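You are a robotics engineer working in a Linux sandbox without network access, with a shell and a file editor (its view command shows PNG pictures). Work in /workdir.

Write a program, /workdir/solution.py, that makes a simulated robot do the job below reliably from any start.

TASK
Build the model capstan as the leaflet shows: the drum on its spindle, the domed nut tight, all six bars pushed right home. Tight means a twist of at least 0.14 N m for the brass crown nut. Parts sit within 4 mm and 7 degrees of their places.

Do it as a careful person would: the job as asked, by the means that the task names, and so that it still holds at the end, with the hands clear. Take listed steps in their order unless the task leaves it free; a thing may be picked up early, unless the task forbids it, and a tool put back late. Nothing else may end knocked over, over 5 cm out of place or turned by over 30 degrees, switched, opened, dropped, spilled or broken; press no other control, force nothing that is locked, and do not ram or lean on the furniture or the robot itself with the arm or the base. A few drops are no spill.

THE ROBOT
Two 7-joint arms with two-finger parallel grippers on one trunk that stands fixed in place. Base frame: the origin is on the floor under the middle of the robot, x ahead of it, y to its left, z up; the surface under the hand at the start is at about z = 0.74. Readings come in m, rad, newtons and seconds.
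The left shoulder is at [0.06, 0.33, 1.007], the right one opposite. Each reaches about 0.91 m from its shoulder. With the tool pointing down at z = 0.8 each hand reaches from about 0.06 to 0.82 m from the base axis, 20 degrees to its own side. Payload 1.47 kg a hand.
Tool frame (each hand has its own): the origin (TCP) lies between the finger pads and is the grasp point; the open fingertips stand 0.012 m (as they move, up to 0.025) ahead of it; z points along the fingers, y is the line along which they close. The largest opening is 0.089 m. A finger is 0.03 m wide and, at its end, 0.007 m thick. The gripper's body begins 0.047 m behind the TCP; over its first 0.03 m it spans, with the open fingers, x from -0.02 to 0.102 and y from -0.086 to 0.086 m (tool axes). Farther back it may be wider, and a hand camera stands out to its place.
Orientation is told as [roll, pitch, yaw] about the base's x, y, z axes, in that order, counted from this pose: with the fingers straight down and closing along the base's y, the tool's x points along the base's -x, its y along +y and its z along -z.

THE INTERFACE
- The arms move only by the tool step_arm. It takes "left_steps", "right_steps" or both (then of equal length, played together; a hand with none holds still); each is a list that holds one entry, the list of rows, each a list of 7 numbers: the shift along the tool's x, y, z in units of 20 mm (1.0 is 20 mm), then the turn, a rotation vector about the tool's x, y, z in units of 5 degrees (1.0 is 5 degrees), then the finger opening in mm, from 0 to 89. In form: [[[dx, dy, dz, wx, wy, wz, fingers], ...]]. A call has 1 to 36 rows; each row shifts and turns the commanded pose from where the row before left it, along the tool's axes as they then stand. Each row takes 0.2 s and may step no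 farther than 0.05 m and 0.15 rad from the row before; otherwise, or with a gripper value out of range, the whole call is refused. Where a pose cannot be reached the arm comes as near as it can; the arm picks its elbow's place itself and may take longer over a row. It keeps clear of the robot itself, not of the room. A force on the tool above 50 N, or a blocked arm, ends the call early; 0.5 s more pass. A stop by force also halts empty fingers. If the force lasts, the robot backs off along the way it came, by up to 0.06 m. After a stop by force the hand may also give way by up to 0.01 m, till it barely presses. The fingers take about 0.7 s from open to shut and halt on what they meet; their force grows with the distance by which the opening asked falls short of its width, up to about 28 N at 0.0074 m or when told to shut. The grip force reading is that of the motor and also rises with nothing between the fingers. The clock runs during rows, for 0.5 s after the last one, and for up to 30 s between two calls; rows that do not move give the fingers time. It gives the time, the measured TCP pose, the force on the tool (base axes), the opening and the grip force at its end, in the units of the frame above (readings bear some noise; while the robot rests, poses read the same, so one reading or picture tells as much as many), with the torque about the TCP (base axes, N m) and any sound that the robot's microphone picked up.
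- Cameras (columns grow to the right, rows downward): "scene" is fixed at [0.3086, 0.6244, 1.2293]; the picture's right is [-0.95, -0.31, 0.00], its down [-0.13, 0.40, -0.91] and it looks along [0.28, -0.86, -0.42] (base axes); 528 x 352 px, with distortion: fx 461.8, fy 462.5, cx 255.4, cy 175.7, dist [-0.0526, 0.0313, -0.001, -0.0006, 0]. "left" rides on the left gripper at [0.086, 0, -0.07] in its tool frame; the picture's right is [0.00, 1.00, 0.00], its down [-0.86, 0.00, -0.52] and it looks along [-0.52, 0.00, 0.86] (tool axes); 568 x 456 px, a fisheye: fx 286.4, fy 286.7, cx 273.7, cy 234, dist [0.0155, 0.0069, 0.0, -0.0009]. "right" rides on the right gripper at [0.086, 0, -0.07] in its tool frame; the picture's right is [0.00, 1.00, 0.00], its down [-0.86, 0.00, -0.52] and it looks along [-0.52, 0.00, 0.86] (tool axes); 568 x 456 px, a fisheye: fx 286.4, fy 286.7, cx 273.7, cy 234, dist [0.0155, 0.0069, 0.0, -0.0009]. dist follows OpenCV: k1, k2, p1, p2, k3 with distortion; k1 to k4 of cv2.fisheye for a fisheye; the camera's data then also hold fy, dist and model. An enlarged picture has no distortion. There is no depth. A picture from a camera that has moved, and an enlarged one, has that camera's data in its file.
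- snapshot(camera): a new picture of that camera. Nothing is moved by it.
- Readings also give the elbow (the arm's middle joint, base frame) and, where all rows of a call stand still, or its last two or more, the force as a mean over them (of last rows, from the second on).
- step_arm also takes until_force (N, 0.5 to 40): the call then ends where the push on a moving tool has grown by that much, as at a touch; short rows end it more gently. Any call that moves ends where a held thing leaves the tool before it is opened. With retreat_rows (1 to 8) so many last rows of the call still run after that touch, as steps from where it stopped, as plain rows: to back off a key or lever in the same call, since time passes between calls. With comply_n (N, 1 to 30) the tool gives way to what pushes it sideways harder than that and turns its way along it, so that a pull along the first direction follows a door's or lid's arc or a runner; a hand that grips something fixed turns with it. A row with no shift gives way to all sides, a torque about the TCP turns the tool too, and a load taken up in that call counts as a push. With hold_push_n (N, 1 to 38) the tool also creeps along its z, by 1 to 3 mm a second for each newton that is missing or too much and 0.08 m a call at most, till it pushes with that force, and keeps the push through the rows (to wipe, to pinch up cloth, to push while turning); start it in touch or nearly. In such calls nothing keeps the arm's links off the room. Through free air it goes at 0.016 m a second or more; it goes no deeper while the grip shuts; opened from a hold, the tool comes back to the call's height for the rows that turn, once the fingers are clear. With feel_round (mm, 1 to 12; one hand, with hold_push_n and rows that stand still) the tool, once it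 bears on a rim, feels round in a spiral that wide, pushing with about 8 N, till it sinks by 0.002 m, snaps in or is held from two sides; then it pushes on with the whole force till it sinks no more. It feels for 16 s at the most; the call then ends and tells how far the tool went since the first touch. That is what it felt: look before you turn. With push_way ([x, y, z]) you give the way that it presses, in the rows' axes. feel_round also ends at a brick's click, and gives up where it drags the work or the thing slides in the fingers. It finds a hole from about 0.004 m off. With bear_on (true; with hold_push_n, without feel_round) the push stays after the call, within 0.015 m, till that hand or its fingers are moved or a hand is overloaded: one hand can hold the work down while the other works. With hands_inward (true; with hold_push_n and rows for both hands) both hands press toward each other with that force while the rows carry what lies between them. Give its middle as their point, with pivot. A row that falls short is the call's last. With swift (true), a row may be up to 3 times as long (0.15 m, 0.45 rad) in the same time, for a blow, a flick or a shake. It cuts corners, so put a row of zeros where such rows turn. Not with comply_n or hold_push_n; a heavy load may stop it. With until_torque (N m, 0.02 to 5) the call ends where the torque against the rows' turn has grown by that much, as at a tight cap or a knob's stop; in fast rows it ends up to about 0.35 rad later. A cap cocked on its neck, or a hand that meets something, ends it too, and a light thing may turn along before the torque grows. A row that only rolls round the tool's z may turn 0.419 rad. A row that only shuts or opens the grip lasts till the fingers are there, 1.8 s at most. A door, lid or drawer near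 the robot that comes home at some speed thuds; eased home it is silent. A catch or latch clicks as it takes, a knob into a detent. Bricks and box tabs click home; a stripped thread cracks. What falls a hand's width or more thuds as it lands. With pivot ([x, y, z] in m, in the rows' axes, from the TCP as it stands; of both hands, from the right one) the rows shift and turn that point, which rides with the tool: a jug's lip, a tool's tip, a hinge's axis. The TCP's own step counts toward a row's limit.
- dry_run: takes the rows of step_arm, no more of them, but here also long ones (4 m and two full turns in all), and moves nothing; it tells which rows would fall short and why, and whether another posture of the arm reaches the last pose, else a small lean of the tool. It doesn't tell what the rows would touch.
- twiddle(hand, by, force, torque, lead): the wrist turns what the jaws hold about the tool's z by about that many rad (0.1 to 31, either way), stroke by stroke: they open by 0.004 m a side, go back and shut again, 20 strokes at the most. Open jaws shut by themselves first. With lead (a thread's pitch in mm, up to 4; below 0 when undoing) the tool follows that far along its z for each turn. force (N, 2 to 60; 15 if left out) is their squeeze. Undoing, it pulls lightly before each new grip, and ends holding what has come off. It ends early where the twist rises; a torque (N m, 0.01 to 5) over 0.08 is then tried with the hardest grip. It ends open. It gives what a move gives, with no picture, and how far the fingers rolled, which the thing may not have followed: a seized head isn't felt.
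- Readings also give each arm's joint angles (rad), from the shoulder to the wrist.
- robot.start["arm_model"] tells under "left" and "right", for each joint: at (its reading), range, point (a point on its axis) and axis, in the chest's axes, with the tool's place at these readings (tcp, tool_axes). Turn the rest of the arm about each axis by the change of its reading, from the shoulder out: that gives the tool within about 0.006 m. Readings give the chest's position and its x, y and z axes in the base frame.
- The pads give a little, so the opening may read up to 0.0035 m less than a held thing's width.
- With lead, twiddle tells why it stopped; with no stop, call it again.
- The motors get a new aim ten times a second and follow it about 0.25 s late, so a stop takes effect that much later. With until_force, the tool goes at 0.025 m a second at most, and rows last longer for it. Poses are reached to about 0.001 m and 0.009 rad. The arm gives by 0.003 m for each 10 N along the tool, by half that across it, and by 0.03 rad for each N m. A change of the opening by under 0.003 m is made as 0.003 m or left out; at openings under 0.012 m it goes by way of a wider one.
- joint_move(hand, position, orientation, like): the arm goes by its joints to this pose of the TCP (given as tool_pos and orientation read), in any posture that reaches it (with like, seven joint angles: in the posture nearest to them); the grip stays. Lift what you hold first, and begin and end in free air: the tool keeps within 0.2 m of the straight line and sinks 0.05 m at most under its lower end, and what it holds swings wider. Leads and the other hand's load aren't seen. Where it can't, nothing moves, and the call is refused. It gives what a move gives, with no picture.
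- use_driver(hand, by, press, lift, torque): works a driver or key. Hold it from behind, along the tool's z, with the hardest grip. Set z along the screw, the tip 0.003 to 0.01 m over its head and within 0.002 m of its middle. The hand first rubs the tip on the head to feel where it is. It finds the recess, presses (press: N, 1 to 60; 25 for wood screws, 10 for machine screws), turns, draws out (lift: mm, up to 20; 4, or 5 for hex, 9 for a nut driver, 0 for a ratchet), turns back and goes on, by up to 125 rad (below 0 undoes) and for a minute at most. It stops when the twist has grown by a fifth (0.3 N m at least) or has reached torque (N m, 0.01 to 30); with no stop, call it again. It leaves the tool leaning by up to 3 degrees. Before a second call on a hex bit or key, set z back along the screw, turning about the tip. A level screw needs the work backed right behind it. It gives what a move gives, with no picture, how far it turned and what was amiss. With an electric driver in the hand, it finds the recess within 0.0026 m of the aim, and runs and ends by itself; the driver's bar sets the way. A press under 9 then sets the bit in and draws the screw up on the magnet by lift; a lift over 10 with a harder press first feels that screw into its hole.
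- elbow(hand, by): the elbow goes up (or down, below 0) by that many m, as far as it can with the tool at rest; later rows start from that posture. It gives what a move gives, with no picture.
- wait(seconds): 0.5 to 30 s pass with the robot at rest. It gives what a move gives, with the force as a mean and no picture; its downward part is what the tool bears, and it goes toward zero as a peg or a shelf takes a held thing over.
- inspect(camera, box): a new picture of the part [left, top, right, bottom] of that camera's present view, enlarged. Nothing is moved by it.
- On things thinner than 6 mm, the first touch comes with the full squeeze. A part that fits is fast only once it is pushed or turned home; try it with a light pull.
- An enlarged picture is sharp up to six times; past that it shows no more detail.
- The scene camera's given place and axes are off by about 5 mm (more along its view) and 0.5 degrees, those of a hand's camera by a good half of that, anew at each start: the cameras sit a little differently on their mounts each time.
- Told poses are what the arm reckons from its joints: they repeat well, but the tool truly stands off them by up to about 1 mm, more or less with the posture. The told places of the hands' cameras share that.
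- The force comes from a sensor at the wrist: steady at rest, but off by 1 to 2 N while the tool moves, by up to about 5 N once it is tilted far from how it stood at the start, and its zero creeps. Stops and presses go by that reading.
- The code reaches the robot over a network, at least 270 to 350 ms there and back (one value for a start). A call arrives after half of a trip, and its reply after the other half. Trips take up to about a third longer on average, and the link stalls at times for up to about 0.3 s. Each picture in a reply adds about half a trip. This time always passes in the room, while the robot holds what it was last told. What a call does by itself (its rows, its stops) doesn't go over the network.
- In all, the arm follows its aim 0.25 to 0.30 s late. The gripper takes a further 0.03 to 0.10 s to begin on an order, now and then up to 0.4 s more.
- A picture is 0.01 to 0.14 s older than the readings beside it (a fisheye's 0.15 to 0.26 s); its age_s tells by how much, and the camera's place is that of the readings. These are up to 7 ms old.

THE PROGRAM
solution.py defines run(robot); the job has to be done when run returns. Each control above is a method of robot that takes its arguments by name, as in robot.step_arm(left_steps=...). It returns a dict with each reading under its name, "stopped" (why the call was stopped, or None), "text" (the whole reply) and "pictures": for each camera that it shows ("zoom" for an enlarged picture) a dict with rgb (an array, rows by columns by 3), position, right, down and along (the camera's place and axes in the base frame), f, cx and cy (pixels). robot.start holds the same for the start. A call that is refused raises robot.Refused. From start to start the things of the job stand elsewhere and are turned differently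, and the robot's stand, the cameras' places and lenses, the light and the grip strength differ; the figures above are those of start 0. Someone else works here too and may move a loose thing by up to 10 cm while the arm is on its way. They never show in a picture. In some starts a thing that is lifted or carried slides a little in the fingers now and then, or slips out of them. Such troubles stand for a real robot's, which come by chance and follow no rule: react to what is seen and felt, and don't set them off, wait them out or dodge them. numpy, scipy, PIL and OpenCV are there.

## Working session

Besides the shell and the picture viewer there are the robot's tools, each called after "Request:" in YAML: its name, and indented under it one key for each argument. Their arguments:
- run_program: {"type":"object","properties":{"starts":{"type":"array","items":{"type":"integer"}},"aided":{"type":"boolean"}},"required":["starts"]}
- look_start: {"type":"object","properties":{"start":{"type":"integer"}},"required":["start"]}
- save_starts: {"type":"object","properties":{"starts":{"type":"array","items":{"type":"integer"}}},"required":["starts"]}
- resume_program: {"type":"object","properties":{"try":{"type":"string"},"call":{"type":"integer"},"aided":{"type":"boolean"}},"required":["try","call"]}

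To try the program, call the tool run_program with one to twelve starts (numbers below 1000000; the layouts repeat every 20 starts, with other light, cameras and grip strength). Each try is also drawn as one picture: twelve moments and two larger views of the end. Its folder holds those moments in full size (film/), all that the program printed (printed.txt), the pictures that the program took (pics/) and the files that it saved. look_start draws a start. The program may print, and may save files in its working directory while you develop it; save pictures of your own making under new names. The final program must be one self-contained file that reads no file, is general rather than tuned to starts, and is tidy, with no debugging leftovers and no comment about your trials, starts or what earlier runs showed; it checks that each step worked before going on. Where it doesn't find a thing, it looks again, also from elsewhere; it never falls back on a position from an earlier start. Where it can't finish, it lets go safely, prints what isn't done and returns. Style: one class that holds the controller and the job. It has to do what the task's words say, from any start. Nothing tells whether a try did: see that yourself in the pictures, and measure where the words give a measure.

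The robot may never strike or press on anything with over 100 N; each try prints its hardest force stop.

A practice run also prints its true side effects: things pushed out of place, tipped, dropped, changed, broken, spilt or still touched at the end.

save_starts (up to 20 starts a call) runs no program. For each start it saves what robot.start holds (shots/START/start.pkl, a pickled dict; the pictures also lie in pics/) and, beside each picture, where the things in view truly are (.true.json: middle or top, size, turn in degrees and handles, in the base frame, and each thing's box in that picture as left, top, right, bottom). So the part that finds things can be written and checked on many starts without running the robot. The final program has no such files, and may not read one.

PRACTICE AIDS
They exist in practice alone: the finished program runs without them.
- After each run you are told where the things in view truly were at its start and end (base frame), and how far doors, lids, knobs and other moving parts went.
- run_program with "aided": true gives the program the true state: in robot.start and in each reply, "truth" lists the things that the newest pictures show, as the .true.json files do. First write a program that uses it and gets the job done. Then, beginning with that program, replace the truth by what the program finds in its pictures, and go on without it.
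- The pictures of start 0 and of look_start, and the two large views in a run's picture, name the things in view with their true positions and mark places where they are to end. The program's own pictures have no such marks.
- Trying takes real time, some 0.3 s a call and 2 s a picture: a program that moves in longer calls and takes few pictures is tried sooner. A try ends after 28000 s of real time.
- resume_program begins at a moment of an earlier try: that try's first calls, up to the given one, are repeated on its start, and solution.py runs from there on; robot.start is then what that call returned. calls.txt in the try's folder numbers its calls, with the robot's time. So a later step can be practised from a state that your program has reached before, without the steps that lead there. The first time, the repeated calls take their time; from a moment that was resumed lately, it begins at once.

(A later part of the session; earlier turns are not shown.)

```bash
cd /workdir; sed -n 450,900p dev/ctl.py
```

```text
        edges[:half] = edges[-half:] = 0
        score = np.bincount(np.arange(len(angles)) % 240, edges)
        score = np.convolve(np.tile(score, 3), np.ones(5) / 5, "same")[240:480]
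        return angles[np.argmax(score)], score.max()

    # ---------------------------------------------------------------- finding

    def from_above(self, view, z):
        """A wide picture redrawn on the level z of the map, in colours relative to the table's."""
        pixels = self.project(view, MAP + z * UP)
        rays = (MAP + z * UP - view["eye"]) @ view["tool"][1]
        seen = self.within(view, pixels) & (rays[..., 2] > -0.45 * rays[..., 0])
        colours = self.sample(view["maps"], pixels)
        shown = colours[::4, ::4][seen[::4, ::4]]
        table = np.median(shown[shown[:, 0] >= np.median(shown[:, 0])], axis=0)
        return np.moveaxis((colours - table) * seen[..., None], -1, 0).astype(np.float32)

    @staticmethod
    def ring_mean(image, inner, outer):
        steps = np.arange(-int(outer / MAP_STEP), int(outer / MAP_STEP) + 1) * MAP_STEP
        radius = np.hypot(*np.meshgrid(steps, steps))
        kernel = ((radius >= inner) & (radius <= outer)).astype(np.float32)
        return cv2.filter2D(image, -1, kernel / kernel.sum(), borderType=cv2.BORDER_CONSTANT)

    @staticmethod
    def peaks(score, least, spacing, most):
        """The map cells where a score peaks, best first."""
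        score, cells = score.copy(), []
        while score.max() > least and len(cells) < most:
            cells.append(np.unravel_index(np.argmax(score), score.shape))
            score[np.linalg.norm(MAP - MAP[cells[-1]], axis=-1) < spacing] = least
        return cells

    def spot_base(self, view):
        """Places where a wooden deck surrounds something that is not wood."""
        light, red, yellow = self.from_above(view, SEAT)
        wood = ramp(yellow, 0.1, 0.22) * ramp(red, 0.5, 0.35) * ramp(light, -0.9, -0.6)
        score = (self.ring_mean(wood, 0.042, 0.08) - self.ring_mean(wood, 0, 0.03)
                 - 0.5 * self.ring_mean(wood, 0.12, 0.135))
        return [(at(MAP[cell], SEAT), LEVEL) for cell in self.peaks(score, 0.3, 0.06, 2)]

    def spot_drum(self, view, z):
        """Places of red patches at this height that are about as wide as the drum."""
        red = ramp(self.from_above(view, z)[1], 0.3, 0.5)
        score = self.ring_mean(red, 0, 0.026) - self.ring_mean(red, 0.033, 0.042)
        return [at(MAP[cell], TABLE) for cell in self.peaks(score, 0.3, 0.04, 3)]

    def spot_nut(self, view):
        """Places of small round brass things."""
        _, red, yellow = self.from_above(view, TABLE + 0.009)
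        brass = ramp(yellow - red, 0.15, 0.4) * ramp(yellow, 0.35, 0.6)
        score = self.ring_mean(brass, 0, 0.011) - self.ring_mean(brass, 0.019, 0.026)
        return [at(MAP[cell], TABLE) for cell in self.peaks(score, 0.25, 0.025, 5)]

    def spot_bars(self, view):
        """Poses of pale wooden strips of a bar's length and width."""
        z = TABLE + 0.017
        light, red, yellow = self.from_above(view, z)
        wood = np.clip(yellow - 0.7 * red.clip(0), -0.05, 0.4) + 0.4 * np.clip(light, -0.6, 0.3)
        side = int(np.hypot(*wood.shape))
        best, yaw = np.zeros_like(wood), np.zeros_like(wood)
        for degrees in range(0, 180, 5):
            warp = cv2.getRotationMatrix2D((wood.shape[1] / 2, wood.shape[0] / 2), degrees, 1)
            warp[:, 2] += (side - np.array(wood.shape[::-1])) / 2
            piece = cv2.blur(cv2.warpAffine(wood, warp, (side, side)), (13, 3))
            ridge = stands_out(piece, np.roll(piece, 6, 0), np.roll(piece, -6, 0))
            parts = [np.roll(ridge, shift, 1) for shift in (-20, -7, 7, 20)]
            beyond = np.maximum(np.roll(ridge, 35, 1), np.roll(ridge, -35, 1)).clip(0)
            score = (np.mean(parts, 0) + np.min(parts, 0) - beyond) / 2
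            score = cv2.warpAffine(score, warp, wood.shape[::-1], flags=cv2.INTER_LINEAR | cv2.WARP_INVERSE_MAP)
            yaw[score > best] = np.radians(90 - degrees)
            best = np.maximum(best, score)
        return [(at(MAP[cell], z), turn(yaw[cell] * UP)) for cell in self.peaks(best, 0.1, 0.03, 10)]

    def footings(self, view, place, height):
        """Where a thing may stand that was spotted by a point at this height: on the drum, deck or table."""
        top, deck = [at(self.in_line(view, place + height * UP, z + height), z) for z in (DRUM_TOP, DECK)]
        options = [(top, span(top - self.axis) < DRUM_RADIUS), (deck, self.off_deck(deck) < 0), (place, True)]
        return [foot for foot, borne in options if borne]

    def shine(self, view, nut):
        """How much the brightest spot on a nut outshines the rest: the crown nut is the polished one."""
        steps = np.linspace(-0.007, 0.007, 15)
        patch = np.stack([*np.meshgrid(steps, steps), np.full((15, 15), 0.011)], -1)
        light = self.sample(view["maps"], self.project(view, nut + patch))[..., 0]
        return np.percentile(light, 99) - np.median(light)

    def has_ends(self, view, bar):
        """Whether a strip is seen to end where a bar does: the bar rest's rails are as wide, but run on."""
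        for lengths in np.outer((-1, 1), BAR_HALF + np.arange(0.008, 0.068, 0.002)):
            beyond = np.array([[(x, y, 0) for x in lengths] for y in (-0.012, 0, 0.012)])
            pixels = self.project(view, bar[0] + beyond @ bar[1].T)
            left, middle, right = self.sample(view["maps"], pixels) @ WOOD
            seen = self.within(view, pixels).all(0)
            if not seen[:4].all() or np.percentile(stands_out(middle, left, right)[seen], 65) > 0.08:
                return False
        return True

    @staticmethod
    def lying_drum(place, yaw):
        """The pose of a drum on its side, with its middle over this place on the table."""
        middle = place + DRUM_RADIUS * UP, turn(yaw * UP) @ turn([0, FALLEN_TILT, 0])
        return compose(middle, (-0.04 * UP, LEVEL))

    def find_base(self, hand, view):
        for guess in self.spot_base(view):
            close = self.zoom(hand, self.capstan_outline, guess, 0.025)
            for outline in (self.capstan_outline, self.disc_outline):
                pose, share, _ = self.fit([close], outline, guess, STANDING_ROUGHLY, 0.025)
                if share > 0.55:
                    return at(pose[0], SEAT), LEVEL
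        return None

    def find_drum(self, hand, view):
        """The drum seated on the spindle, standing elsewhere, upturned or lying on its side."""
        seated = self.axis, LEVEL
        close = self.zoom(hand, self.capstan_outline, seated)
        if self.fit([close], self.capstan_outline, seated, STANDING_ROUGHLY)[1] > 0.55:
            return seated
        for place in self.spot_drum(view, TABLE + DRUM_HEIGHT):
            for foot in self.footings(view, place, DRUM_HEIGHT):
                close = self.zoom(hand, self.drum_outline, (foot, LEVEL), 0.02)
                pose, share, _ = self.fit([close], self.drum_outline, (foot, LEVEL), STANDING_ROUGHLY, 0.02)
                if share > 0.45:
                    return at(pose[0], foot[2]), LEVEL
        for place in self.spot_drum(view, TABLE + 0.04):
            guess = place + DRUM_HEIGHT * UP, FINGERS_DOWN
            pose, share, _ = self.fit([view], self.upturned_outline, guess, STANDING, 0.025)
            if share > 0.85:
                return pose
            for yaw in np.arange(18) * np.pi / 9:
                guess = self.lying_drum(place, yaw)
                pose, share, _ = self.fit([view], self.fallen_outline, guess, FALLEN, 0.02)
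                if share > 0.58:
                    return pose
        return None

    def find_nut(self, hand, view):
        """The polished nut; or, as a fallen one looks like any other, a nut near where it left the fingers."""
        for place in sorted(self.spot_nut(view), key=lambda place: -self.shine(view, place)):
            for foot in self.footings(view, place, NUT_HALF):
                close = self.zoom(hand, self.nut_outline, (foot, LEVEL))
                pose, share, _ = self.fit([close], self.nut_outline, (foot, LEVEL), STANDING_ROUGHLY)
                if share > 0.6 and self.shine(close, pose[0]) > 0.55:
                    return at(pose[0], foot[2]), LEVEL
                if hand in self.last_held and span(foot - self.last_held[hand]) < 0.15:
                    pose, share = self.fit_fallen_nut(close, foot)
                    if share > 0.6 and pose[1][2, 2] < 0.5:
                        return pose[0], LEVEL
        return None

    def find_bar(self, hand, view):
        """The loose bar that shows best, of those where picks failed least often."""
        found = []
        for guess in self.spot_bars(view):
            if span(self.in_line(view, guess[0], SOCKET) - self.axis) > BAR_HOME + 0.03:
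                pose, share, _ = self.fit([view], self.bar_outline, guess, LYING)
                if share > 0.76 and TABLE < pose[0][2] < DECK + 0.012 and self.has_ends(view, pose):
                    found.append((share - self.failures_near(pose), pose))
        return max(found, key=lambda bar: bar[0])[1] if found else None

    def find(self, hand, name, finder):
        """Looks for a thing from where the hand is, then from the lookouts; after mishaps, in another order."""
        lookouts = [None, *LOOKOUTS[hand]]
        first = max(self.mishaps - 1, 0) % len(lookouts)
        for lookout in lookouts[first:] + lookouts[:first]:
            if lookout:
                self.travel(hand, (at(lookout, HIGH), tool_axes(lookout[2])))
            pose = finder(hand, self.look(hand))
            if pose is not None:
                return pose
        raise RuntimeError(f"the {name} is not in sight")

    def calibrate(self, hand, outline, pose):
        """Learns how the camera sits on the hand by looking at the drum from three sides."""
        if hand in self.calibrated:
            return pose
        views = []
        for swing in (0.6, 1.4, 2.2):
            self.travel(hand, (pose[0] + 0.135 * UP, tool_axes(self.outward(hand, pose[0]) + swing)))
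            views.append(self.zoom(hand, outline, pose, 0.02))
        pose, share, error = self.fit(views, outline, pose, (0.01, 0.01, 0, 0, 0, 0), 0.02, CAMERA_PLAY)
        if share < 0.6:
            raise RuntimeError("the drum is not where it was seen")
        self.mount_error[hand] = error
        self.calibrated.add(hand)
        return pose

    def sight_base(self, hand, outline, station):
        """Measures the base from the pose station(), following it if it has been moved."""
        for _ in range(5):
            self.travel(hand, station())
            if self.unwind(hand):
                self.travel(hand, station())
            view = self.zoom(hand, outline, (self.axis, LEVEL))
            (place, _), share, _ = self.fit([view], outline, (self.axis, LEVEL), STANDING)
            if share < 0.45 or hand not in self.calibrated:
                (place, _), share, _ = self.fit([view], outline, (self.axis, LEVEL), STANDING_ROUGHLY)
            if share < 0.45:
                self.axis = self.find(hand, "base", self.find_base)[0]
                continue
            self.axis, moved = at(place, SEAT), span(place - self.axis)
            if moved < 0.008:
                return view
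        raise RuntimeError("the base cannot be made out")

    def sight_held(self, hand, spread, least, *pieces):
        """Measures how a thing now sits in the fingers, by these pieces of its outline."""
        guess = self.held(hand)
        view = self.zoom(hand, lambda eye: np.hstack([piece(eye) for piece in pieces]), guess, 0.01)
        pose, share = self.fit_tilted(view, pieces, guess, spread, least + 0.15)
        if share < least:
            raise RuntimeError("it is not clear how the part sits in the fingers")
        self.in_hand[hand] = compose(invert(self.pose(hand)), pose)

    def view_deck(self, hand):
        return self.zoom(hand, lambda eye: self.turned(eye, [(0.125, SOCKET - SEAT)], RED), (self.axis, LEVEL))

    def plank_angle(self, view):
        """The direction of the seams in the deck."""
        steps = np.arange(-0.075, 0.075, 0.0005)
        patch = np.stack([*np.meshgrid(steps, steps), np.full((len(steps),) * 2, DECK - SEAT)], -1)
        light = self.sample(view["maps"], self.project(view, self.axis + patch))[..., 0]
        slope = cv2.Sobel(light, -1, 1, 0) + 1j * cv2.Sobel(light, -1, 0, 1)
        radius = np.hypot(patch[..., 0], patch[..., 1])
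        slope = slope[(radius > 0.05) & (radius < 0.075)]
        return np.angle(np.sum(slope ** 2 / (np.abs(slope) ** 2 + 0.3))) / 2 + np.pi / 2

    def survey_bars(self):
        """Looks down on the capstan. Lists each filled socket's angle, and how far out and aside its bar sits."""
        def station():
            yaw = self.outward(RIGHT, self.axis) + 1.65
            return at(self.axis + 0.06 * heading(yaw), 0.96), tool_axes(yaw, 0.3)

        self.sight_base(RIGHT, self.top_outline, station)
        view = self.view_deck(RIGHT)
        angles = np.radians(np.arange(0, 360, 0.5))
        spokes = np.array([ring(radius, SOCKET, angles) for radius in np.linspace(0.095, 0.115, 8)])
        wood = (self.sample(view["maps"], self.project(view, at(self.axis, 0) + spokes)) @ WOOD).mean(0)
        ridge = np.clip(wood - np.maximum(np.roll(wood, 11), np.roll(wood, -11)), 0, 0.3)
        score = sum(np.roll(ridge, shift) for shift in range(-4, 5)).reshape(6, -1).sum(0)
        seen = []
        for angle in angles[np.argmax(score)] + SIXTH * np.arange(6):
            guess = self.bar_pose(angle, BAR_HOME, DROOP)
            (place, axes), share, _ = self.fit([view], self.bar_end_outline, guess, IN_SOCKET, 0.008)
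            if share > 0.38 and abs(axes[:, 1] @ (place - self.axis)) < 0.004:
                seen.append((angle, place, axes[:, 0], share))
        seen.sort(key=lambda bar: -bar[3])  # a poor fit is a bar in glare, or else a fallen one lying under a socket
        seen = [bar for rank, bar in enumerate(seen) if rank < self.inserted or bar[3] > 0.75]
        if not seen:
            self.planks = self.plank_angle(view)
        lever = BAR_HOME - PIVOT if len(seen) == 6 else 0  # the bars' roots tell best, but only as a mean
        drum = np.angle(sum(share ** 4 * np.exp(6j * bearing(self.axis - place - lever * along))
                            for _, place, along, share in seen)) / 6
        bars = []
        for angle, place, _, share in seen:
            angle += wrap(drum - angle, SIXTH)
            inward, aside, _ = compose(invert(self.bar_pose(angle, BAR_HOME)), (place, LEVEL))[0]
            bars.append((angle, -inward if share > 0.85 else min(-inward, LOOSE), aside))
        return bars

    # ---------------------------------------------------------------- motion

    def read(self, reply):
        self.now.update(reply)
        return reply

    def pose(self, hand):
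        roll, pitch, yaw = self.now[hand + "_orientation"]
        return np.array(self.now[hand + "_tool_pos"]), tool_axes(yaw, pitch, roll)

    def off_by(self, hand, pose):
        return apart(self.pose(hand), pose)

    @staticmethod
    def outward(hand, point):
        return bearing(point - SHOULDER[hand])

    def reachable(self, hand, pose):
        """A pose of the hand, brought toward the shoulder if the arm is too short for it."""
        wrist = pose[0] - WRIST * pose[1][:, 2] - SHOULDER[hand]
        beyond = span(wrist) - np.sqrt(ARM ** 2 - wrist[2] ** 2)
        return pose[0] - max(0, beyond) * heading(bearing(wrist)), pose[1]

    def swing(self, hand, pose):
        """The hand's yaw from the arm's own direction. The wrist cannot pass through zero."""
        return (bearing(-pose[1][:, 0]) - self.outward(hand, pose[0])) % (2 * np.pi)

    def follow(self, hand, poses, **feel):
        """Steps through poses. Returns why a feeling move stopped, or None if it ran to its end."""
        for first in range(0, len(poses), 36):
            rows = []
            for pose in poses[first:first + 36]:
                shift, spin = compose(invert(self.aim[hand]), pose)
                rows.append([*(shift / 0.02).tolist(), *(np.degrees(turn_between(LEVEL, spin)) / 5).tolist(),
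                             float(self.opening[hand])])
                self.aim[hand] = pose
            reply = self.read(self.robot.step_arm(**{hand + "_steps": [rows]}, **feel))
            astray = self.off_by(hand, self.aim[hand]) > 0.004
            if reply["stopped"] or astray or "hold_push_n" in feel:
                self.aim[hand] = self.pose(hand)
            if hand in self.in_hand:
                self.last_held[hand] = self.held(hand)[0]
                if self.now[hand + "_width"] < 0.004:
                    del self.in_hand[hand]
                    raise RuntimeError("the part slipped out of the fingers")
            if feel and (reply["stopped"] or "hold_push_n" in feel):
                return reply["stopped"]
            if reply["stopped"] or astray:
                raise RuntimeError(reply["stopped"] or f"the {hand} hand did not get where it was sent")
        return None

    @staticmethod
    def line(start, end, step, eased=True):
        spin = turn_between(start[1], end[1])
        count = int(max(np.linalg.norm(end[0] - start[0]) / step, np.linalg.norm(spin) / 0.09)) + 1
        shares = np.arange(1, count + 1) / count
        if eased:
            shares = (1 - np.cos(np.pi * shares)) / 2
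        return [(start[0] + share * (end[0] - start[0]), start[1] @ turn(share * spin)) for share in shares]

    def go(self, hand, *way, step=0.012):
        way = [self.aim[hand], *way]
        self.follow(hand, [pose for leg in zip(way, way[1:]) for pose in self.line(*leg, step)] + way[-1:])

    def settle(self, hand, pose):
        """Goes to a pose in free air and takes out what the arm is still off."""
        self.go(hand, pose)
        for _ in range(3):
            if self.off_by(hand, pose) > 0.00035:
                self.aim[hand] = self.pose(hand)
                self.go(hand, pose)

    def touch(self, hand, pose, force, step=0.004):
        """Moves toward a pose till something pushes back. Returns whether it did."""
        return bool(self.follow(hand, self.line(self.aim[hand], pose, step, eased=False), until_force=force))

    def travel(self, hand, pose):
        """Goes up, across on the robot's side of the table, away from the leaflets, and down."""
        start = self.aim[hand]
        clear = CLEAR + self.hanging[hand] * (hand in self.in_hand)
        ends = [at(end[0], max(end[0][2], clear)) for end in (start, pose)]
        near, far = sorted(ends, key=lambda end: end[0])
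        corner = (near + far) / 2
        if span(far - near) > 0.12:
            corner = np.array([near[0], far[1], max(near[2], far[2])])
        before, after = [self.swing(hand, end) + self.outward(hand, end[0]) for end in (start, pose)]
        way = [(ends[0], start[1]), (corner, start[1] @ turn((before - after) / 2 * UP)), (ends[1], pose[1]), pose]
        self.go(hand, *[self.reachable(hand, stop) for stop in way], step=0.018 if hand in self.in_hand else 0.028)

    def fingers(self, hand, opening):
        self.opening[hand] = opening
        self.follow(hand, [self.aim[hand]] * 3)
        return self.now[hand + "_width"]

    def park(self, hand):
        self.aim[hand] = self.pose(hand)
        self.travel(hand, (at(PARKING[hand], HIGH), tool_axes(PARKING[hand][2])))

    def take_posture(self, hand):
        """Brings an arm to its first lookout with the wrist wound the way that the job needs."""
        if self.pose(hand)[0][2] < CLEAR - 0.005:
            raise RuntimeError("the hand is too low for the arm to swing round")
        x, y, yaw = LOOKOUTS[hand][0]
        self.read(self.robot.joint_move(hand=hand, position=[x, y, HIGH], orientation=[0.0, 0.0, yaw],
                                        like=POSTURE[hand]))
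        self.aim[hand] = self.pose(hand)
        return self.off_by(hand, (at((x, y), HIGH), tool_axes(yaw))) < 0.01

    def unwind(self, hand, anyway=False):
        """Takes the first posture again if the shoulder has wound round, which shifts the hand off its told pose."""
        if not anyway and abs(self.now[hand + "_joint angles"][2]) < WOUND * (3 if hand in self.in_hand else 1):
            return False
        self.travel(hand, (at(LOOKOUTS[hand][0], HIGH), tool_axes(LOOKOUTS[hand][0][2])))
        return self.take_posture(hand)

    # ---------------------------------------------------------------- handling

    def held(self, hand):
        return compose(self.pose(hand), self.in_hand[hand])

    def holding_at(self, hand, pose):
        """The pose of the hand that puts what it holds at this pose."""
        return compose(pose, invert(self.in_hand[hand]))

    def leaned(self, hand, place, axes):
        """A pose of the hand, with the wrist leaned toward the shoulder as far as reach demands."""
        beyond = span(place - WRIST * axes[:, 2] - SHOULDER[hand]) - REACH
        sideways = heading(self.outward(hand, place) - np.pi / 2)
        return place, turn(np.arcsin(np.clip(beyond / WRIST, 0, 0.7)) * sideways) @ axes

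    def off_deck(self, points):
        """How far points lie outside the deck's square."""
        return np.abs((points - self.axis) @ turn(self.planks * UP))[..., :2].max(-1) - DECK_HALF

    def room(self, pose, opening):
        """How far the fingers and the gripper's body would be from the model."""
        half = opening / 2000
        fingers = [(x, side * (half + out), z) for x in (-0.015, 0, 0.015) for side in (-1, 1)
                   for out, z in ((0, 0.025), (0.008, 0.025), (0.015, 0), (0.035, -0.02), (0.042, -0.047))]
        body = [(x, y, -0.047) for x in (-0.02, 0.02, 0.06, 0.105) for y in np.linspace(-0.05, 0.05, 5)]
        points = pose[0] + np.array(fingers + body) @ pose[1].T
        out, z = np.linalg.norm((points - self.axis)[:, :2], axis=1), points[:, 2]
        return np.min([np.maximum(self.off_deck(points), z - DECK), np.maximum(out - self.radius, z - SOCKET - 0.008),
                       np.maximum(out - DRUM_RADIUS, z - SPINDLE_TIP)])

    def hover(self, pose, opening, least):
        """A pose drawn back along the fingers, by at least so much, till the hand is clear of the model."""
        poses = [compose(pose, (-back * UP, LEVEL)) for back in np.arange(least, 0.17, 0.01)]
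        return max(poses, key=lambda pose: min(self.room(pose, opening), 0.005))

    def times_failed(self, pose):
        return sum(apart(pose, other) < 0.007 for other in self.failed)

    def failures_near(self, pose):
        return sum(span(pose[0] - other[0]) < 0.025 for other in self.failed)

    def roomiest(self, grasps, opening):
        """Of the poses that failed least often, the first that leaves the hand room, or the most room."""
        return max(grasps, key=lambda pose: (-self.times_failed(pose), min(self.room(pose, opening), 0.015)))

    def drum_grasp(self, drum):
        """By a standing drum's upper end. The hand leans back as it will need to reach over the spindle."""
        place = drum[0] + DRUM_HEIGHT / 2 * drum[1][:, 2] + (DRUM_HEIGHT / 2 - 0.01) * UP
        lean = np.clip((span(self.axis - SHOULDER[LEFT]) - 0.63) / 0.2, 0.5, SLANT) if drum[1][2, 2] > 0 else SLANT
        yaws = self.outward(LEFT, place) + np.arange(0.55, 2.5, 0.2)
        return self.roomiest([self.leaned(LEFT, place, tool_axes(yaw, -lean)) for yaw in yaws], 89)

    def fallen_grasp(self, drum):
        """From above, across the fallen drum's head or else from end to end."""
        grasps = []
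        for quarter, height in ((0, 0.058), (2, 0.058), (1, 0.038), (3, 0.038)):
            place, yaw = drum[0] + drum[1] @ (-0.01, 0, height), bearing(drum[1][:, 2]) + quarter * np.pi / 2
            if abs(wrap(yaw - self.outward(LEFT, place))) > LEAST_SWING:
                grasps.append(self.leaned(LEFT, place, tool_axes(yaw)))
        return self.roomiest(grasps, 89)

    def nut_grasp(self, nut):
        """Across the nut's knurl, with its dome up, down or along the fingers' width."""
        outward, dome = self.outward(RIGHT, nut[0]), nut[1][:, 2]
        swings = sorted(np.linspace(LEAST_SWING, 2 * np.pi - LEAST_SWING, 110), key=lambda swing: abs(swing - 1.2))
        across = [abs(np.cross(heading(outward + swing), dome)[2]) for swing in swings]
        yaws = outward + np.array(swings)[np.array(across) < min(across) + 0.1]
        return self.roomiest([self.leaned(RIGHT, nut[0] + 0.0275 * UP + shift * heading(yaw), tool_axes(yaw))
                              for shift in (0, 0.008, -0.008) for yaw in yaws], 45)

    def bar_grasp(self, bar):
        """At the bar's middle or else, with the very fingertips, toward either end."""
        first = self.outward(RIGHT, bar[0]) + LEAST_SWING
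        grasps = []
        for yaw in np.arange((bearing(bar[1][:, 0]) - first) % np.pi, 2 * (np.pi - LEAST_SWING), np.pi) + first:
```

```bash
cd /workdir; sed -n 900,1335p dev/ctl.py
```

```text
        for yaw in np.arange((bearing(bar[1][:, 0]) - first) % np.pi, 2 * (np.pi - LEAST_SWING), np.pi) + first:
            along = bar[1][:, 0] * np.sign(bar[1][:, 0] @ heading(yaw))
            for shift, depth in ((0, 0.015), (-0.018, 0.021), (0.018, 0.021)):
                place, axes = self.leaned(RIGHT, bar[0] + shift * along, tool_axes(yaw))
                grasps.append((place - max(depth, TABLE + 0.0275 - place[2]) * axes[:, 2], axes))
        return self.roomiest(grasps, BAR_OPENING)

    def straddle(self, hand, pose, opening):
        """Comes in along the open fingers from a little way off."""
        self.opening[hand] = opening
        start = self.hover(pose, opening, 0.03)
        if np.linalg.norm(turn_between(self.aim[hand][1], start[1])) > 0.3:
            self.travel(hand, start)
        self.settle(hand, start)
        if self.touch(hand, pose, 6):
            raise RuntimeError("the fingers met something on their way in")

    def shut(self, hand, width):
        if abs(self.fingers(hand, 0) - width) > 0.004:
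            raise RuntimeError("the fingers did not shut on the part")

    def grip(self, hand, pose, opening, width):
        self.straddle(hand, pose, opening)
        self.shut(hand, width)

    def close_up(self, hand, outline, pose, spread, grasp, least):
        """Measures a thing from just over the place where it is to be gripped. Returns pose, share and view."""
        self.opening[hand], back = (89, 0.07) if hand == LEFT else (50, 0.05)
        self.travel(hand, self.hover(grasp(pose), self.opening[hand], back))
        view = self.zoom(hand, outline, pose, 0.025)
        pose, share, _ = self.fit([view], outline, pose, spread)
        if share < least:
            raise RuntimeError("the part is no longer where it was seen")
        return pose, share, view

    def pick(self, hand, pose, grasp, opening, width):
        """Grips the thing at this pose and notes how it sits in the fingers."""
        self.last_held[hand] = pose[0]
        self.failed.append(grasp)
        self.grip(hand, grasp, opening, width)
        self.failed.pop()
        place, axes = compose(invert(self.pose(hand)), pose)
        tilt = np.arctan2(-axes[0, 2], -axes[2, 2])
        self.in_hand[hand] = place * (1, 0, 1), turn([0, tilt, 0]) @ FINGERS_DOWN
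        self.picked_at[hand] = self.held(hand)
        self.stand.setdefault(hand, pose[0])
        self.hanging[hand] = np.linalg.norm(place) - 0.02

    def let_go(self, hand):
        """Opens the fingers a little and draws them back."""
        self.in_hand.pop(hand, None)
        if self.opening[hand] == 0:
            self.fingers(hand, min(89, 1000 * self.now[hand + "_width"] + 16))
        if self.aim[hand][0][2] < CLEAR:
            place, axes = compose(self.aim[hand], (-0.03 * UP, LEVEL))
            self.go(hand, (place, axes), self.reachable(hand, (at(place, max(place[2], CLEAR)), axes)))
        self.opening[hand] = 89

    def put_back(self, hand):
        """Sets what the hand holds down where it was picked up, and lets go."""
        if hand in self.in_hand:
            place, axes = self.picked_at[hand]
            self.travel(hand, self.holding_at(hand, (place + 0.03 * UP, axes)))
            self.touch(hand, self.holding_at(hand, (place - 0.005 * UP, axes)), 3)
        self.let_go(hand)

    def lower_on_spindle(self, hand, yaw, seat, slack):
        """Lowers the held drum or nut over the spindle, feeling for the way. Returns whether it went on."""
        def over(z):
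            return self.holding_at(hand, (at(self.axis, z), turn(yaw * UP)))

        self.settle(hand, over(SPINDLE_TIP + 0.01))
        for _ in range(8):
            place, axes = self.aim[hand]
            self.touch(hand, (at(place, over(seat - 0.008)[0][2]), axes), 5, 0.003)
            if self.held(hand)[0][2] < seat + slack:
                return True
            if place[2] - self.aim[hand][0][2] < 0.0015:
                self.follow(hand, [self.aim[hand]] * 5, hold_push_n=6, feel_round=3, push_way=(axes.T @ -UP).tolist())
        place, axes = self.aim[hand]
        self.go(hand, (at(place, over(SPINDLE_TIP + 0.02)[0][2]), axes))
        return False

    # ---------------------------------------------------------------- the job
    # Each step looks at the model, returns True if its part is built, and else does what comes next.

    def mount_drum(self):
        self.axis = self.find(LEFT, "base", self.find_base)[0]
        if self.planks is None:
            self.planks = self.plank_angle(self.view_deck(LEFT))
        drum = self.find(LEFT, "drum", self.find_drum)
        if np.allclose(drum[0], self.axis):
            self.park(LEFT)
            return True
        if drum[1][2, 2] < 0.5:
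            self.right_drum(drum)
            return False
        drum = self.calibrate(LEFT, self.drum_outline, drum)
        drum = self.close_up(LEFT, self.drum_outline, drum, STANDING, self.drum_grasp, 0.45)[0]
        self.pick(LEFT, drum, self.drum_grasp(drum), 89, 2 * DRUM_RADIUS)

        def yaw():
            return self.outward(LEFT, self.axis) + 0.55

        def station():
            return self.holding_at(LEFT, (at(self.axis, SPINDLE_TIP + 0.022), turn(yaw() * UP)))

        for _ in range(4):
            self.sight_base(LEFT, self.disc_outline, station)
            self.sight_held(LEFT, GRIPPED_DRUM, 0.4, self.drum_outline)
            if self.lower_on_spindle(LEFT, yaw(), SEAT, 0.015):
                self.let_go(LEFT)
                return False
        raise RuntimeError("the drum does not go onto the spindle")

    def right_drum(self, drum):
        """Brings a fallen drum a step nearer to standing, and sets it down about where it stood.

        From its head it is laid on its side, then swung round with its head to the robot, then stood up.
        """
        upturned = drum[1][2, 2] < -0.5
        sighting = ((self.upturned_outline, drum, STANDING, self.drum_grasp) if upturned
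                    else (self.fallen_outline, drum, FALLEN, self.fallen_grasp))
        drum = self.close_up(LEFT, *sighting, 0.4)[0]
        aside = self.stand.get(LEFT, drum[0]) - self.axis
        stand = at(self.axis + max(span(aside), 0.19) * heading(bearing(aside)), TABLE)
        grasp = compose(drum, ((-0.006, 0, DRUM_HEIGHT - 0.01), tool_axes(0, -SLANT)))
        sweep = wrap(np.pi - bearing(drum[1][:, 2]))
        if upturned:
            self.pick(LEFT, (at(drum[0], TABLE), LEVEL), self.drum_grasp(drum), 89, 2 * FOOT_RADIUS)
            self.picked_at[LEFT] = self.lying_drum(stand, np.pi)
        elif abs(sweep) < 0.6 and self.room(grasp, 89) > 0.005 and not self.times_failed(grasp):
            self.pick(LEFT, drum, grasp, 89, 2 * DRUM_RADIUS)
            self.picked_at[LEFT] = stand, turn((self.outward(LEFT, stand) + 0.55) * UP)
        else:
            grasp = self.fallen_grasp(drum)
            width = 2 * DRUM_RADIUS if abs(grasp[1][:, 1] @ drum[1][:, 2]) < 0.5 else DRUM_HEIGHT
            self.pick(LEFT, (at(grasp[0], TABLE), LEVEL), grasp, 89, width)
            self.picked_at[LEFT] = stand, turn(sweep * UP) @ self.picked_at[LEFT][1]
        self.put_back(LEFT)
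        self.unwind(LEFT)

    def draw_near(self, nut_on):
        """Slides the base toward the right shoulder if the upright hand would not reach over it."""
        if span(self.axis - SHOULDER[RIGHT]) < REACH + 0.004:
            return False
        top, width = (NUT_TIGHT + 0.025, NUT_WIDTH) if nut_on else (DRUM_TOP - 0.004, 2 * DRUM_RADIUS)

        def grasp():
            pitch = (span(self.axis - SHOULDER[RIGHT]) - REACH) / 0.2 + 0.1
            return at(self.axis, top), tool_axes(self.outward(RIGHT, self.axis) + 0.45, -pitch)

        self.sight_base(RIGHT, self.capstan_outline, lambda: compose(grasp(), (-0.07 * UP, LEVEL)))
        place, axes = grasp()
        self.grip(RIGHT, (place, axes), 89, width)
        pull = (REACH - span(self.axis - SHOULDER[RIGHT])) * heading(self.outward(RIGHT, self.axis))
        self.go(RIGHT, (place + pull, axes), step=0.004)
        self.axis = self.axis + pull
        self.let_go(RIGHT)
        return True

    def side_station(self):
        """A pose from which the fingers, even when shut, hide little of the drum."""
        yaw = self.outward(RIGHT, self.axis) + 1.4
        return at(self.axis - 0.035 * heading(yaw) + 0.075 * heading(yaw + np.pi / 2), CLEAR), tool_axes(yaw)

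    def top_station(self):
        """A pose from which the drum's top shows between the open fingers."""
        return at(self.axis, CLEAR + 0.01), tool_axes(self.outward(RIGHT, self.axis) + 1.2)

    def nut_height(self):
        """The height of the nut's underside on the spindle, or None if it is not there."""
        self.sight_base(RIGHT, self.capstan_outline, self.top_station)
        guess = at(self.axis, NUT_TIGHT + 0.003), LEVEL
        view = self.zoom(RIGHT, self.nut_outline, guess, 0.008)
        pose, share, _ = self.fit([view], self.dome_outline, guess, (0.0002, 0.0002, 0.005, 0, 0, 0), 0.008)
        return pose[0][2] if share > 0.16 else None

    def mount_nut(self):
        if RIGHT not in self.calibrated:
            self.sight_base(RIGHT, self.capstan_outline, self.top_station)
            self.draw_near(False)
            self.axis = self.calibrate(RIGHT, self.capstan_outline, (self.axis, LEVEL))[0]
        height = self.nut_height()
        if height is not None and self.nut_stopped and height < NUT_TIGHT + 0.0015:
            return True
        if self.draw_near(height is not None):
            return False
        if height is None:
            self.place_nut()
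        else:
            self.turn_nut(height)
        return False

    def place_nut(self):
        self.nut_stopped = False
        nut = self.find(RIGHT, "crown nut", self.find_nut)
        nut, share, view = self.close_up(RIGHT, self.nut_outline, nut, STANDING, self.nut_grasp, 0.2)
        if RIGHT in self.last_held:
            nut, share = self.fit_fallen_nut(view, nut[0])
        if share < 0.5:
            raise RuntimeError("the nut is no longer where it was seen")
        self.pick(RIGHT, (nut[0], LEVEL), self.nut_grasp(nut), 45, NUT_WIDTH)
        if nut[1][2, 2] < 0.5:
            self.roll_nut(2 if nut[1][2, 2] < -0.5 else 1)
            return

        def yaw():
            return self.outward(RIGHT, self.axis) + 1.2

        def station():
            return self.holding_at(RIGHT, (at(self.axis, SPINDLE_TIP + 0.02), turn(yaw() * UP)))

        for _ in range(4):
            self.sight_base(RIGHT, self.capstan_outline, station)
            self.sight_held(RIGHT, GRIPPED_NUT, 0.15, self.nut_outline)
            if self.lower_on_spindle(RIGHT, yaw(), SPINDLE_TIP - 0.004, 0.002):
                self.let_go(RIGHT)
                return
        raise RuntimeError("the nut does not go onto the thread")

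    def roll_nut(self, quarters):
        """Sets the fallen nut down about where it first stood and tips it from its dome to its side to its base.

        The wrist leans only to the left or back; on the right, the elbow would sink toward the furniture.
        """
        stand, raised, lowered = self.stand[RIGHT], 1.0, (-0.57, -0.1)

        def grasp(site, pitch, lift=0.0):
            return compose(site, compose(((0.015 + lift) * UP, tool_axes(0, pitch)), ((0.002, 0, -0.019), LEVEL)))

        def ease(site):
            """The hand's margin to the model, the arm's reach, the trunk and the other hand."""
            poses = [compose(grasp(site, pitch), (-back * UP, LEVEL))
                     for pitch in (raised, *lowered) for back in np.linspace(0, WRIST, 5)]
            return min(min(0.015, self.room(pose, 45), REACH - span(pose[0] - SHOULDER[RIGHT]),
                           pose[0][0] - 0.2, span(pose[0] - PARKING[LEFT]) - 0.19) for pose in poses)

        feet = [stand + shift * heading(bearing(stand - self.axis)) for shift in (0, 0.02, 0.04)]
        site = max([(foot, turn((self.outward(RIGHT, foot) + swing) * UP))
                    for foot in feet for swing in (1.7, 2.0, 1.4, 2.3, 1.1, 2.6, 0.8, 2.9)], key=ease)
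        self.picked_at[RIGHT] = site
        self.put_back(RIGHT)
        self.opening[RIGHT] = 40
        self.travel(RIGHT, grasp(site, raised, 0.025))
        for pitch in lowered[-quarters:]:
            self.go(RIGHT, grasp(site, raised, 0.004))
            self.touch(RIGHT, grasp(site, raised), 4)
            self.shut(RIGHT, NUT_WIDTH)
            self.go(RIGHT, grasp(site, raised, 0.01), grasp(site, pitch, 0.01))
            self.touch(RIGHT, grasp(site, pitch, -0.008), 2, 0.001)
            self.fingers(RIGHT, 34)
            self.go(RIGHT, grasp(site, pitch, 0.004))
        self.let_go(RIGHT)

    def turn_nut(self, height):
        """Runs the nut down; one that has jammed high up on the thread is first backed off."""
        pose = at(self.axis, height + 0.0265), tool_axes(self.outward(RIGHT, self.axis) + 1.2)
        self.opening[RIGHT] = 45
        self.travel(RIGHT, compose(pose, (-0.03 * UP, LEVEL)))
        self.grip(RIGHT, pose, 45, NUT_WIDTH)
        way = -0.3 if self.nut_stopped else 1.0
        reply = self.read(self.robot.twiddle(hand=RIGHT, by=20 * way, lead=float(np.sign(way)), torque=NUT_TWIST))
        self.nut_stopped = way > 0 and "torque" in (reply["stopped"] or "")
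        self.aim[RIGHT] = self.pose(RIGHT)
        self.let_go(RIGHT)

    def bar_pose(self, angle, radius, droop=0.0):
        """A bar that points at the drum's axis along heading(angle), with its middle this far out."""
        place = at(self.axis - radius * heading(angle), SOCKET - droop * (radius - PIVOT))
        return place, turn(angle * UP) @ turn([0, -droop, 0])

    def mount_bars(self):
        bars = self.survey_bars()
        taken = [angle for angle, _, _ in bars]
        self.radius = BAR_HOME + BAR_HALF if bars else DRUM_RADIUS
        if len(bars) == 6 and abs(wrap(taken[0] - self.planks, SIXTH)) < 0.1:
            return self.finish_bars(bars)
        if self.draw_near(True):
            return False
        first = self.outward(RIGHT, self.axis) + LEAST_SWING
        aligned = first + (self.planks - first) % SIXTH
        in_the_way = [angle for angle in taken if 0.1 < wrap(angle - first) < SIXTH + 0.12]
        if len(bars) == 6:
            self.turn_drum(self.grip_mounted_bar(aligned + wrap(taken[0] - aligned, SIXTH)), aligned)
        elif in_the_way:
            self.turn_drum(self.grip_mounted_bar(in_the_way[0]), first)
        else:
            self.fetch_bar()
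            self.turn_drum(self.insert_bar(taken), aligned if len(bars) == 5 else first)
        self.let_go(RIGHT)
        return False

    def finish_bars(self, bars):
        """Turning the drum shakes the bars in their sockets: sees to one that has crept out or aside."""
        crept = [angle for angle, out, _ in bars if out > (LOOSE if among(angle, self.pushed) else CREPT)]
        askew = [angle for angle, _, aside in bars if abs(aside) > ASKEW and not among(angle, self.straightened)]
        if crept:
            self.pushed.append(crept[0])
            self.straightened = []
            self.grip_mounted_bar(crept[0])
        elif askew:
            self.straightened.append(askew[0])
            self.straddle(RIGHT, self.hover_over_bar(askew[0], 0.082), 30)
            for opening in (21, 17, 1000 * BAR_WIDTH + 2.3, 30):
                self.fingers(RIGHT, opening)
        else:
            return True
        self.let_go(RIGHT)
        return False

    def hover_over_bar(self, angle, radius):
        """Goes to just over a mounted bar, in line with its socket, and returns the pose that grips it there.

        Over the far bars the hand leans so that the wrist stays above the drum, within reach.
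        """
        near = abs(wrap(angle - self.outward(RIGHT, self.axis))) < np.pi / 2
        axes = tool_axes(angle + np.pi) if near else tool_axes(angle, radius / WRIST)
        place = self.bar_pose(angle, radius, DROOP)[0]
        self.opening[RIGHT] = 30
        self.travel(RIGHT, (place - 0.045 * axes[:, 2], axes))
        return place - 0.015 * axes[:, 2], axes

    def grip_mounted_bar(self, angle):
        """Grips a bar in the drum and pushes it home. It is first eased back and lifted level, or it may jam."""
        self.grip(RIGHT, self.hover_over_bar(angle, BAR_HOME), 30, BAR_WIDTH)
        hold = compose(invert(self.bar_pose(angle, BAR_HOME, DROOP)), self.aim[RIGHT])
        self.go(RIGHT, compose(self.bar_pose(angle, BAR_HOME + 0.003), hold), step=0.002)
        self.push_home(angle)
        return angle

    def fetch_bar(self):
        bar = self.find(RIGHT, "next bar", self.find_bar)
        bar, share, view = self.close_up(RIGHT, self.bar_outline, bar, LYING, self.bar_grasp, 0.42)
        if share < 0.75:  # it may lean on a rail of the rest
            leaning = self.in_line(view, bar[0], TABLE + 0.014), bar[1]
            bar, share = self.fit_tilted(view, self.bar_outline, leaning, LEANING, 0.85)
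        if share < 0.6 or not self.has_ends(self.look(RIGHT), bar):
            raise RuntimeError("what looked like a bar is none")
        grasp = self.bar_grasp(bar)
        if self.failures_near(bar) > 1 and bar[0][2] > TABLE + 0.015:
            self.clear_flanks(bar, grasp)
        self.pick(RIGHT, bar, grasp, BAR_OPENING, BAR_WIDTH)

    def clear_flanks(self, bar, grasp):
        """Runs the fingers along a crowded bar from beyond its end, over the rails, pushing its neighbour off."""
        z, along = bar[0][2] + 0.0225, heading(bearing(bar[1][:, 0]))
        start = self.roomiest([(at(bar[0] + shift * along, z), grasp[1]) for shift in (0.1, -0.1)], BAR_OPENING)
        self.failed.append(start)
        self.straddle(RIGHT, start, BAR_OPENING)
        self.touch(RIGHT, (at(grasp[0], z), grasp[1]), 3)

    def insert_bar(self, taken):
        """Pushes the held bar home in a free socket. Returns the angle at which it went in.

        After a miss it aims at another height, and sights the bar against another background.
        """
        for lift, aside in zip((0.0015, 0.0024, 0.0006, 0.0015, -0.0003, 0.0033), (0, 0, 0.15, 0.3, 0.15, 0.3)):
            view = self.sight_base(RIGHT, self.capstan_outline, self.side_station)
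            angle, plain = self.socket_angle(view, self.axis)
            last = self.outward(RIGHT, self.axis) + LEAST_SWING + SIXTH + 0.12
            angle = last - (last - angle) % SIXTH
            if plain < 0.3 or among(angle, taken):
                raise RuntimeError("no free socket faces the hand")

            def along(radius, swing=0.0):
                place, axes = self.bar_pose(angle + swing, radius)
                return self.holding_at(RIGHT, (place + lift * UP, axes))

            self.travel(RIGHT, along(0.122, aside))
            self.sight_held(RIGHT, GRIPPED_BAR, 0.4, self.bar_end_outline, self.bar_tip_outline)
            self.settle(RIGHT, along(0.092))
            self.touch(RIGHT, along(BAR_HOME - 0.004), 3.5, 0.002)
            if span(self.held(RIGHT)[0] - self.axis) < BAR_HOME + 0.003:
                self.axis = at(self.held(RIGHT)[0] + BAR_HOME * heading(angle), SEAT)
                del self.in_hand[RIGHT]
                self.inserted += 1
                return angle
            self.go(RIGHT, along(0.1), step=0.004)
        raise RuntimeError("the bar does not go into the socket")

    def push_home(self, angle):
        place, axes = self.aim[RIGHT]
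        if not self.touch(RIGHT, (place + 0.02 * heading(angle), axes), 3.5, 0.001):
            raise RuntimeError("the bar met no stop in its socket")

    def turn_drum(self, angle, goal):
        """Turns the drum by the gripped bar, a little past the goal and back to take out the play."""
        sweep = wrap(goal - angle)
        place, axes = self.aim[RIGHT]
        arm = place - self.axis - 0.0007 * heading(angle)
        past = sweep + 0.04 * np.sign(sweep)
        steps = [*(past * (1 - np.cos(np.linspace(0, np.pi, 33))) / 2), (past + sweep) / 2, sweep, sweep]
        self.follow(RIGHT, [(self.axis + turn(step * UP) @ arm, turn(step * UP) @ axes) for step in steps])
        self.pushed, self.straightened = [], []
        self.push_home(angle + sweep)

    def attempt(self, hand, name, step, rounds):
        """Repeats a step till it finds its part built, setting down what it holds after each mishap."""
        for _ in range(rounds):
            try:
                built, self.mishaps = step(), 0
                if built:
                    return True
            except (RuntimeError, self.robot.Refused) as problem:
                print(f"{name}: {problem}")
                self.mishaps += 1
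                self.recover(hand)
        return False

    def recover(self, hand):
        """Sets down what the hand holds, or else lets go, and frees the arm, by its joints alone if need be."""
        for action in (self.put_back, self.let_go, self.take_posture):
            try:
                self.aim[hand] = self.pose(hand)
                action(hand)
                self.unwind(hand, anyway=self.mishaps > 1)
                return
            except (RuntimeError, self.robot.Refused) as problem:
                print(f"letting go: {problem}")

    def build(self):
        steps = [(RIGHT, "right arm ready", lambda: self.take_posture(RIGHT), 2),
                 (LEFT, "left arm ready", lambda: self.take_posture(LEFT), 2),
                 (LEFT, "drum on the spindle", self.mount_drum, 12),
                 (RIGHT, "nut tight", self.mount_nut, 18),
                 (RIGHT, "six bars home", self.mount_bars, 32)]
        while steps and self.attempt(*steps[0]):
            steps.pop(0)
        for hand in SHOULDER:
            self.attempt(hand, "hand clear", lambda: self.park(hand) or True, 2)
        print("not done: " + ", ".join(step[1] for step in steps) if steps else "the capstan is built")


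def run(robot):
    CapstanBuilder(robot).build()
```

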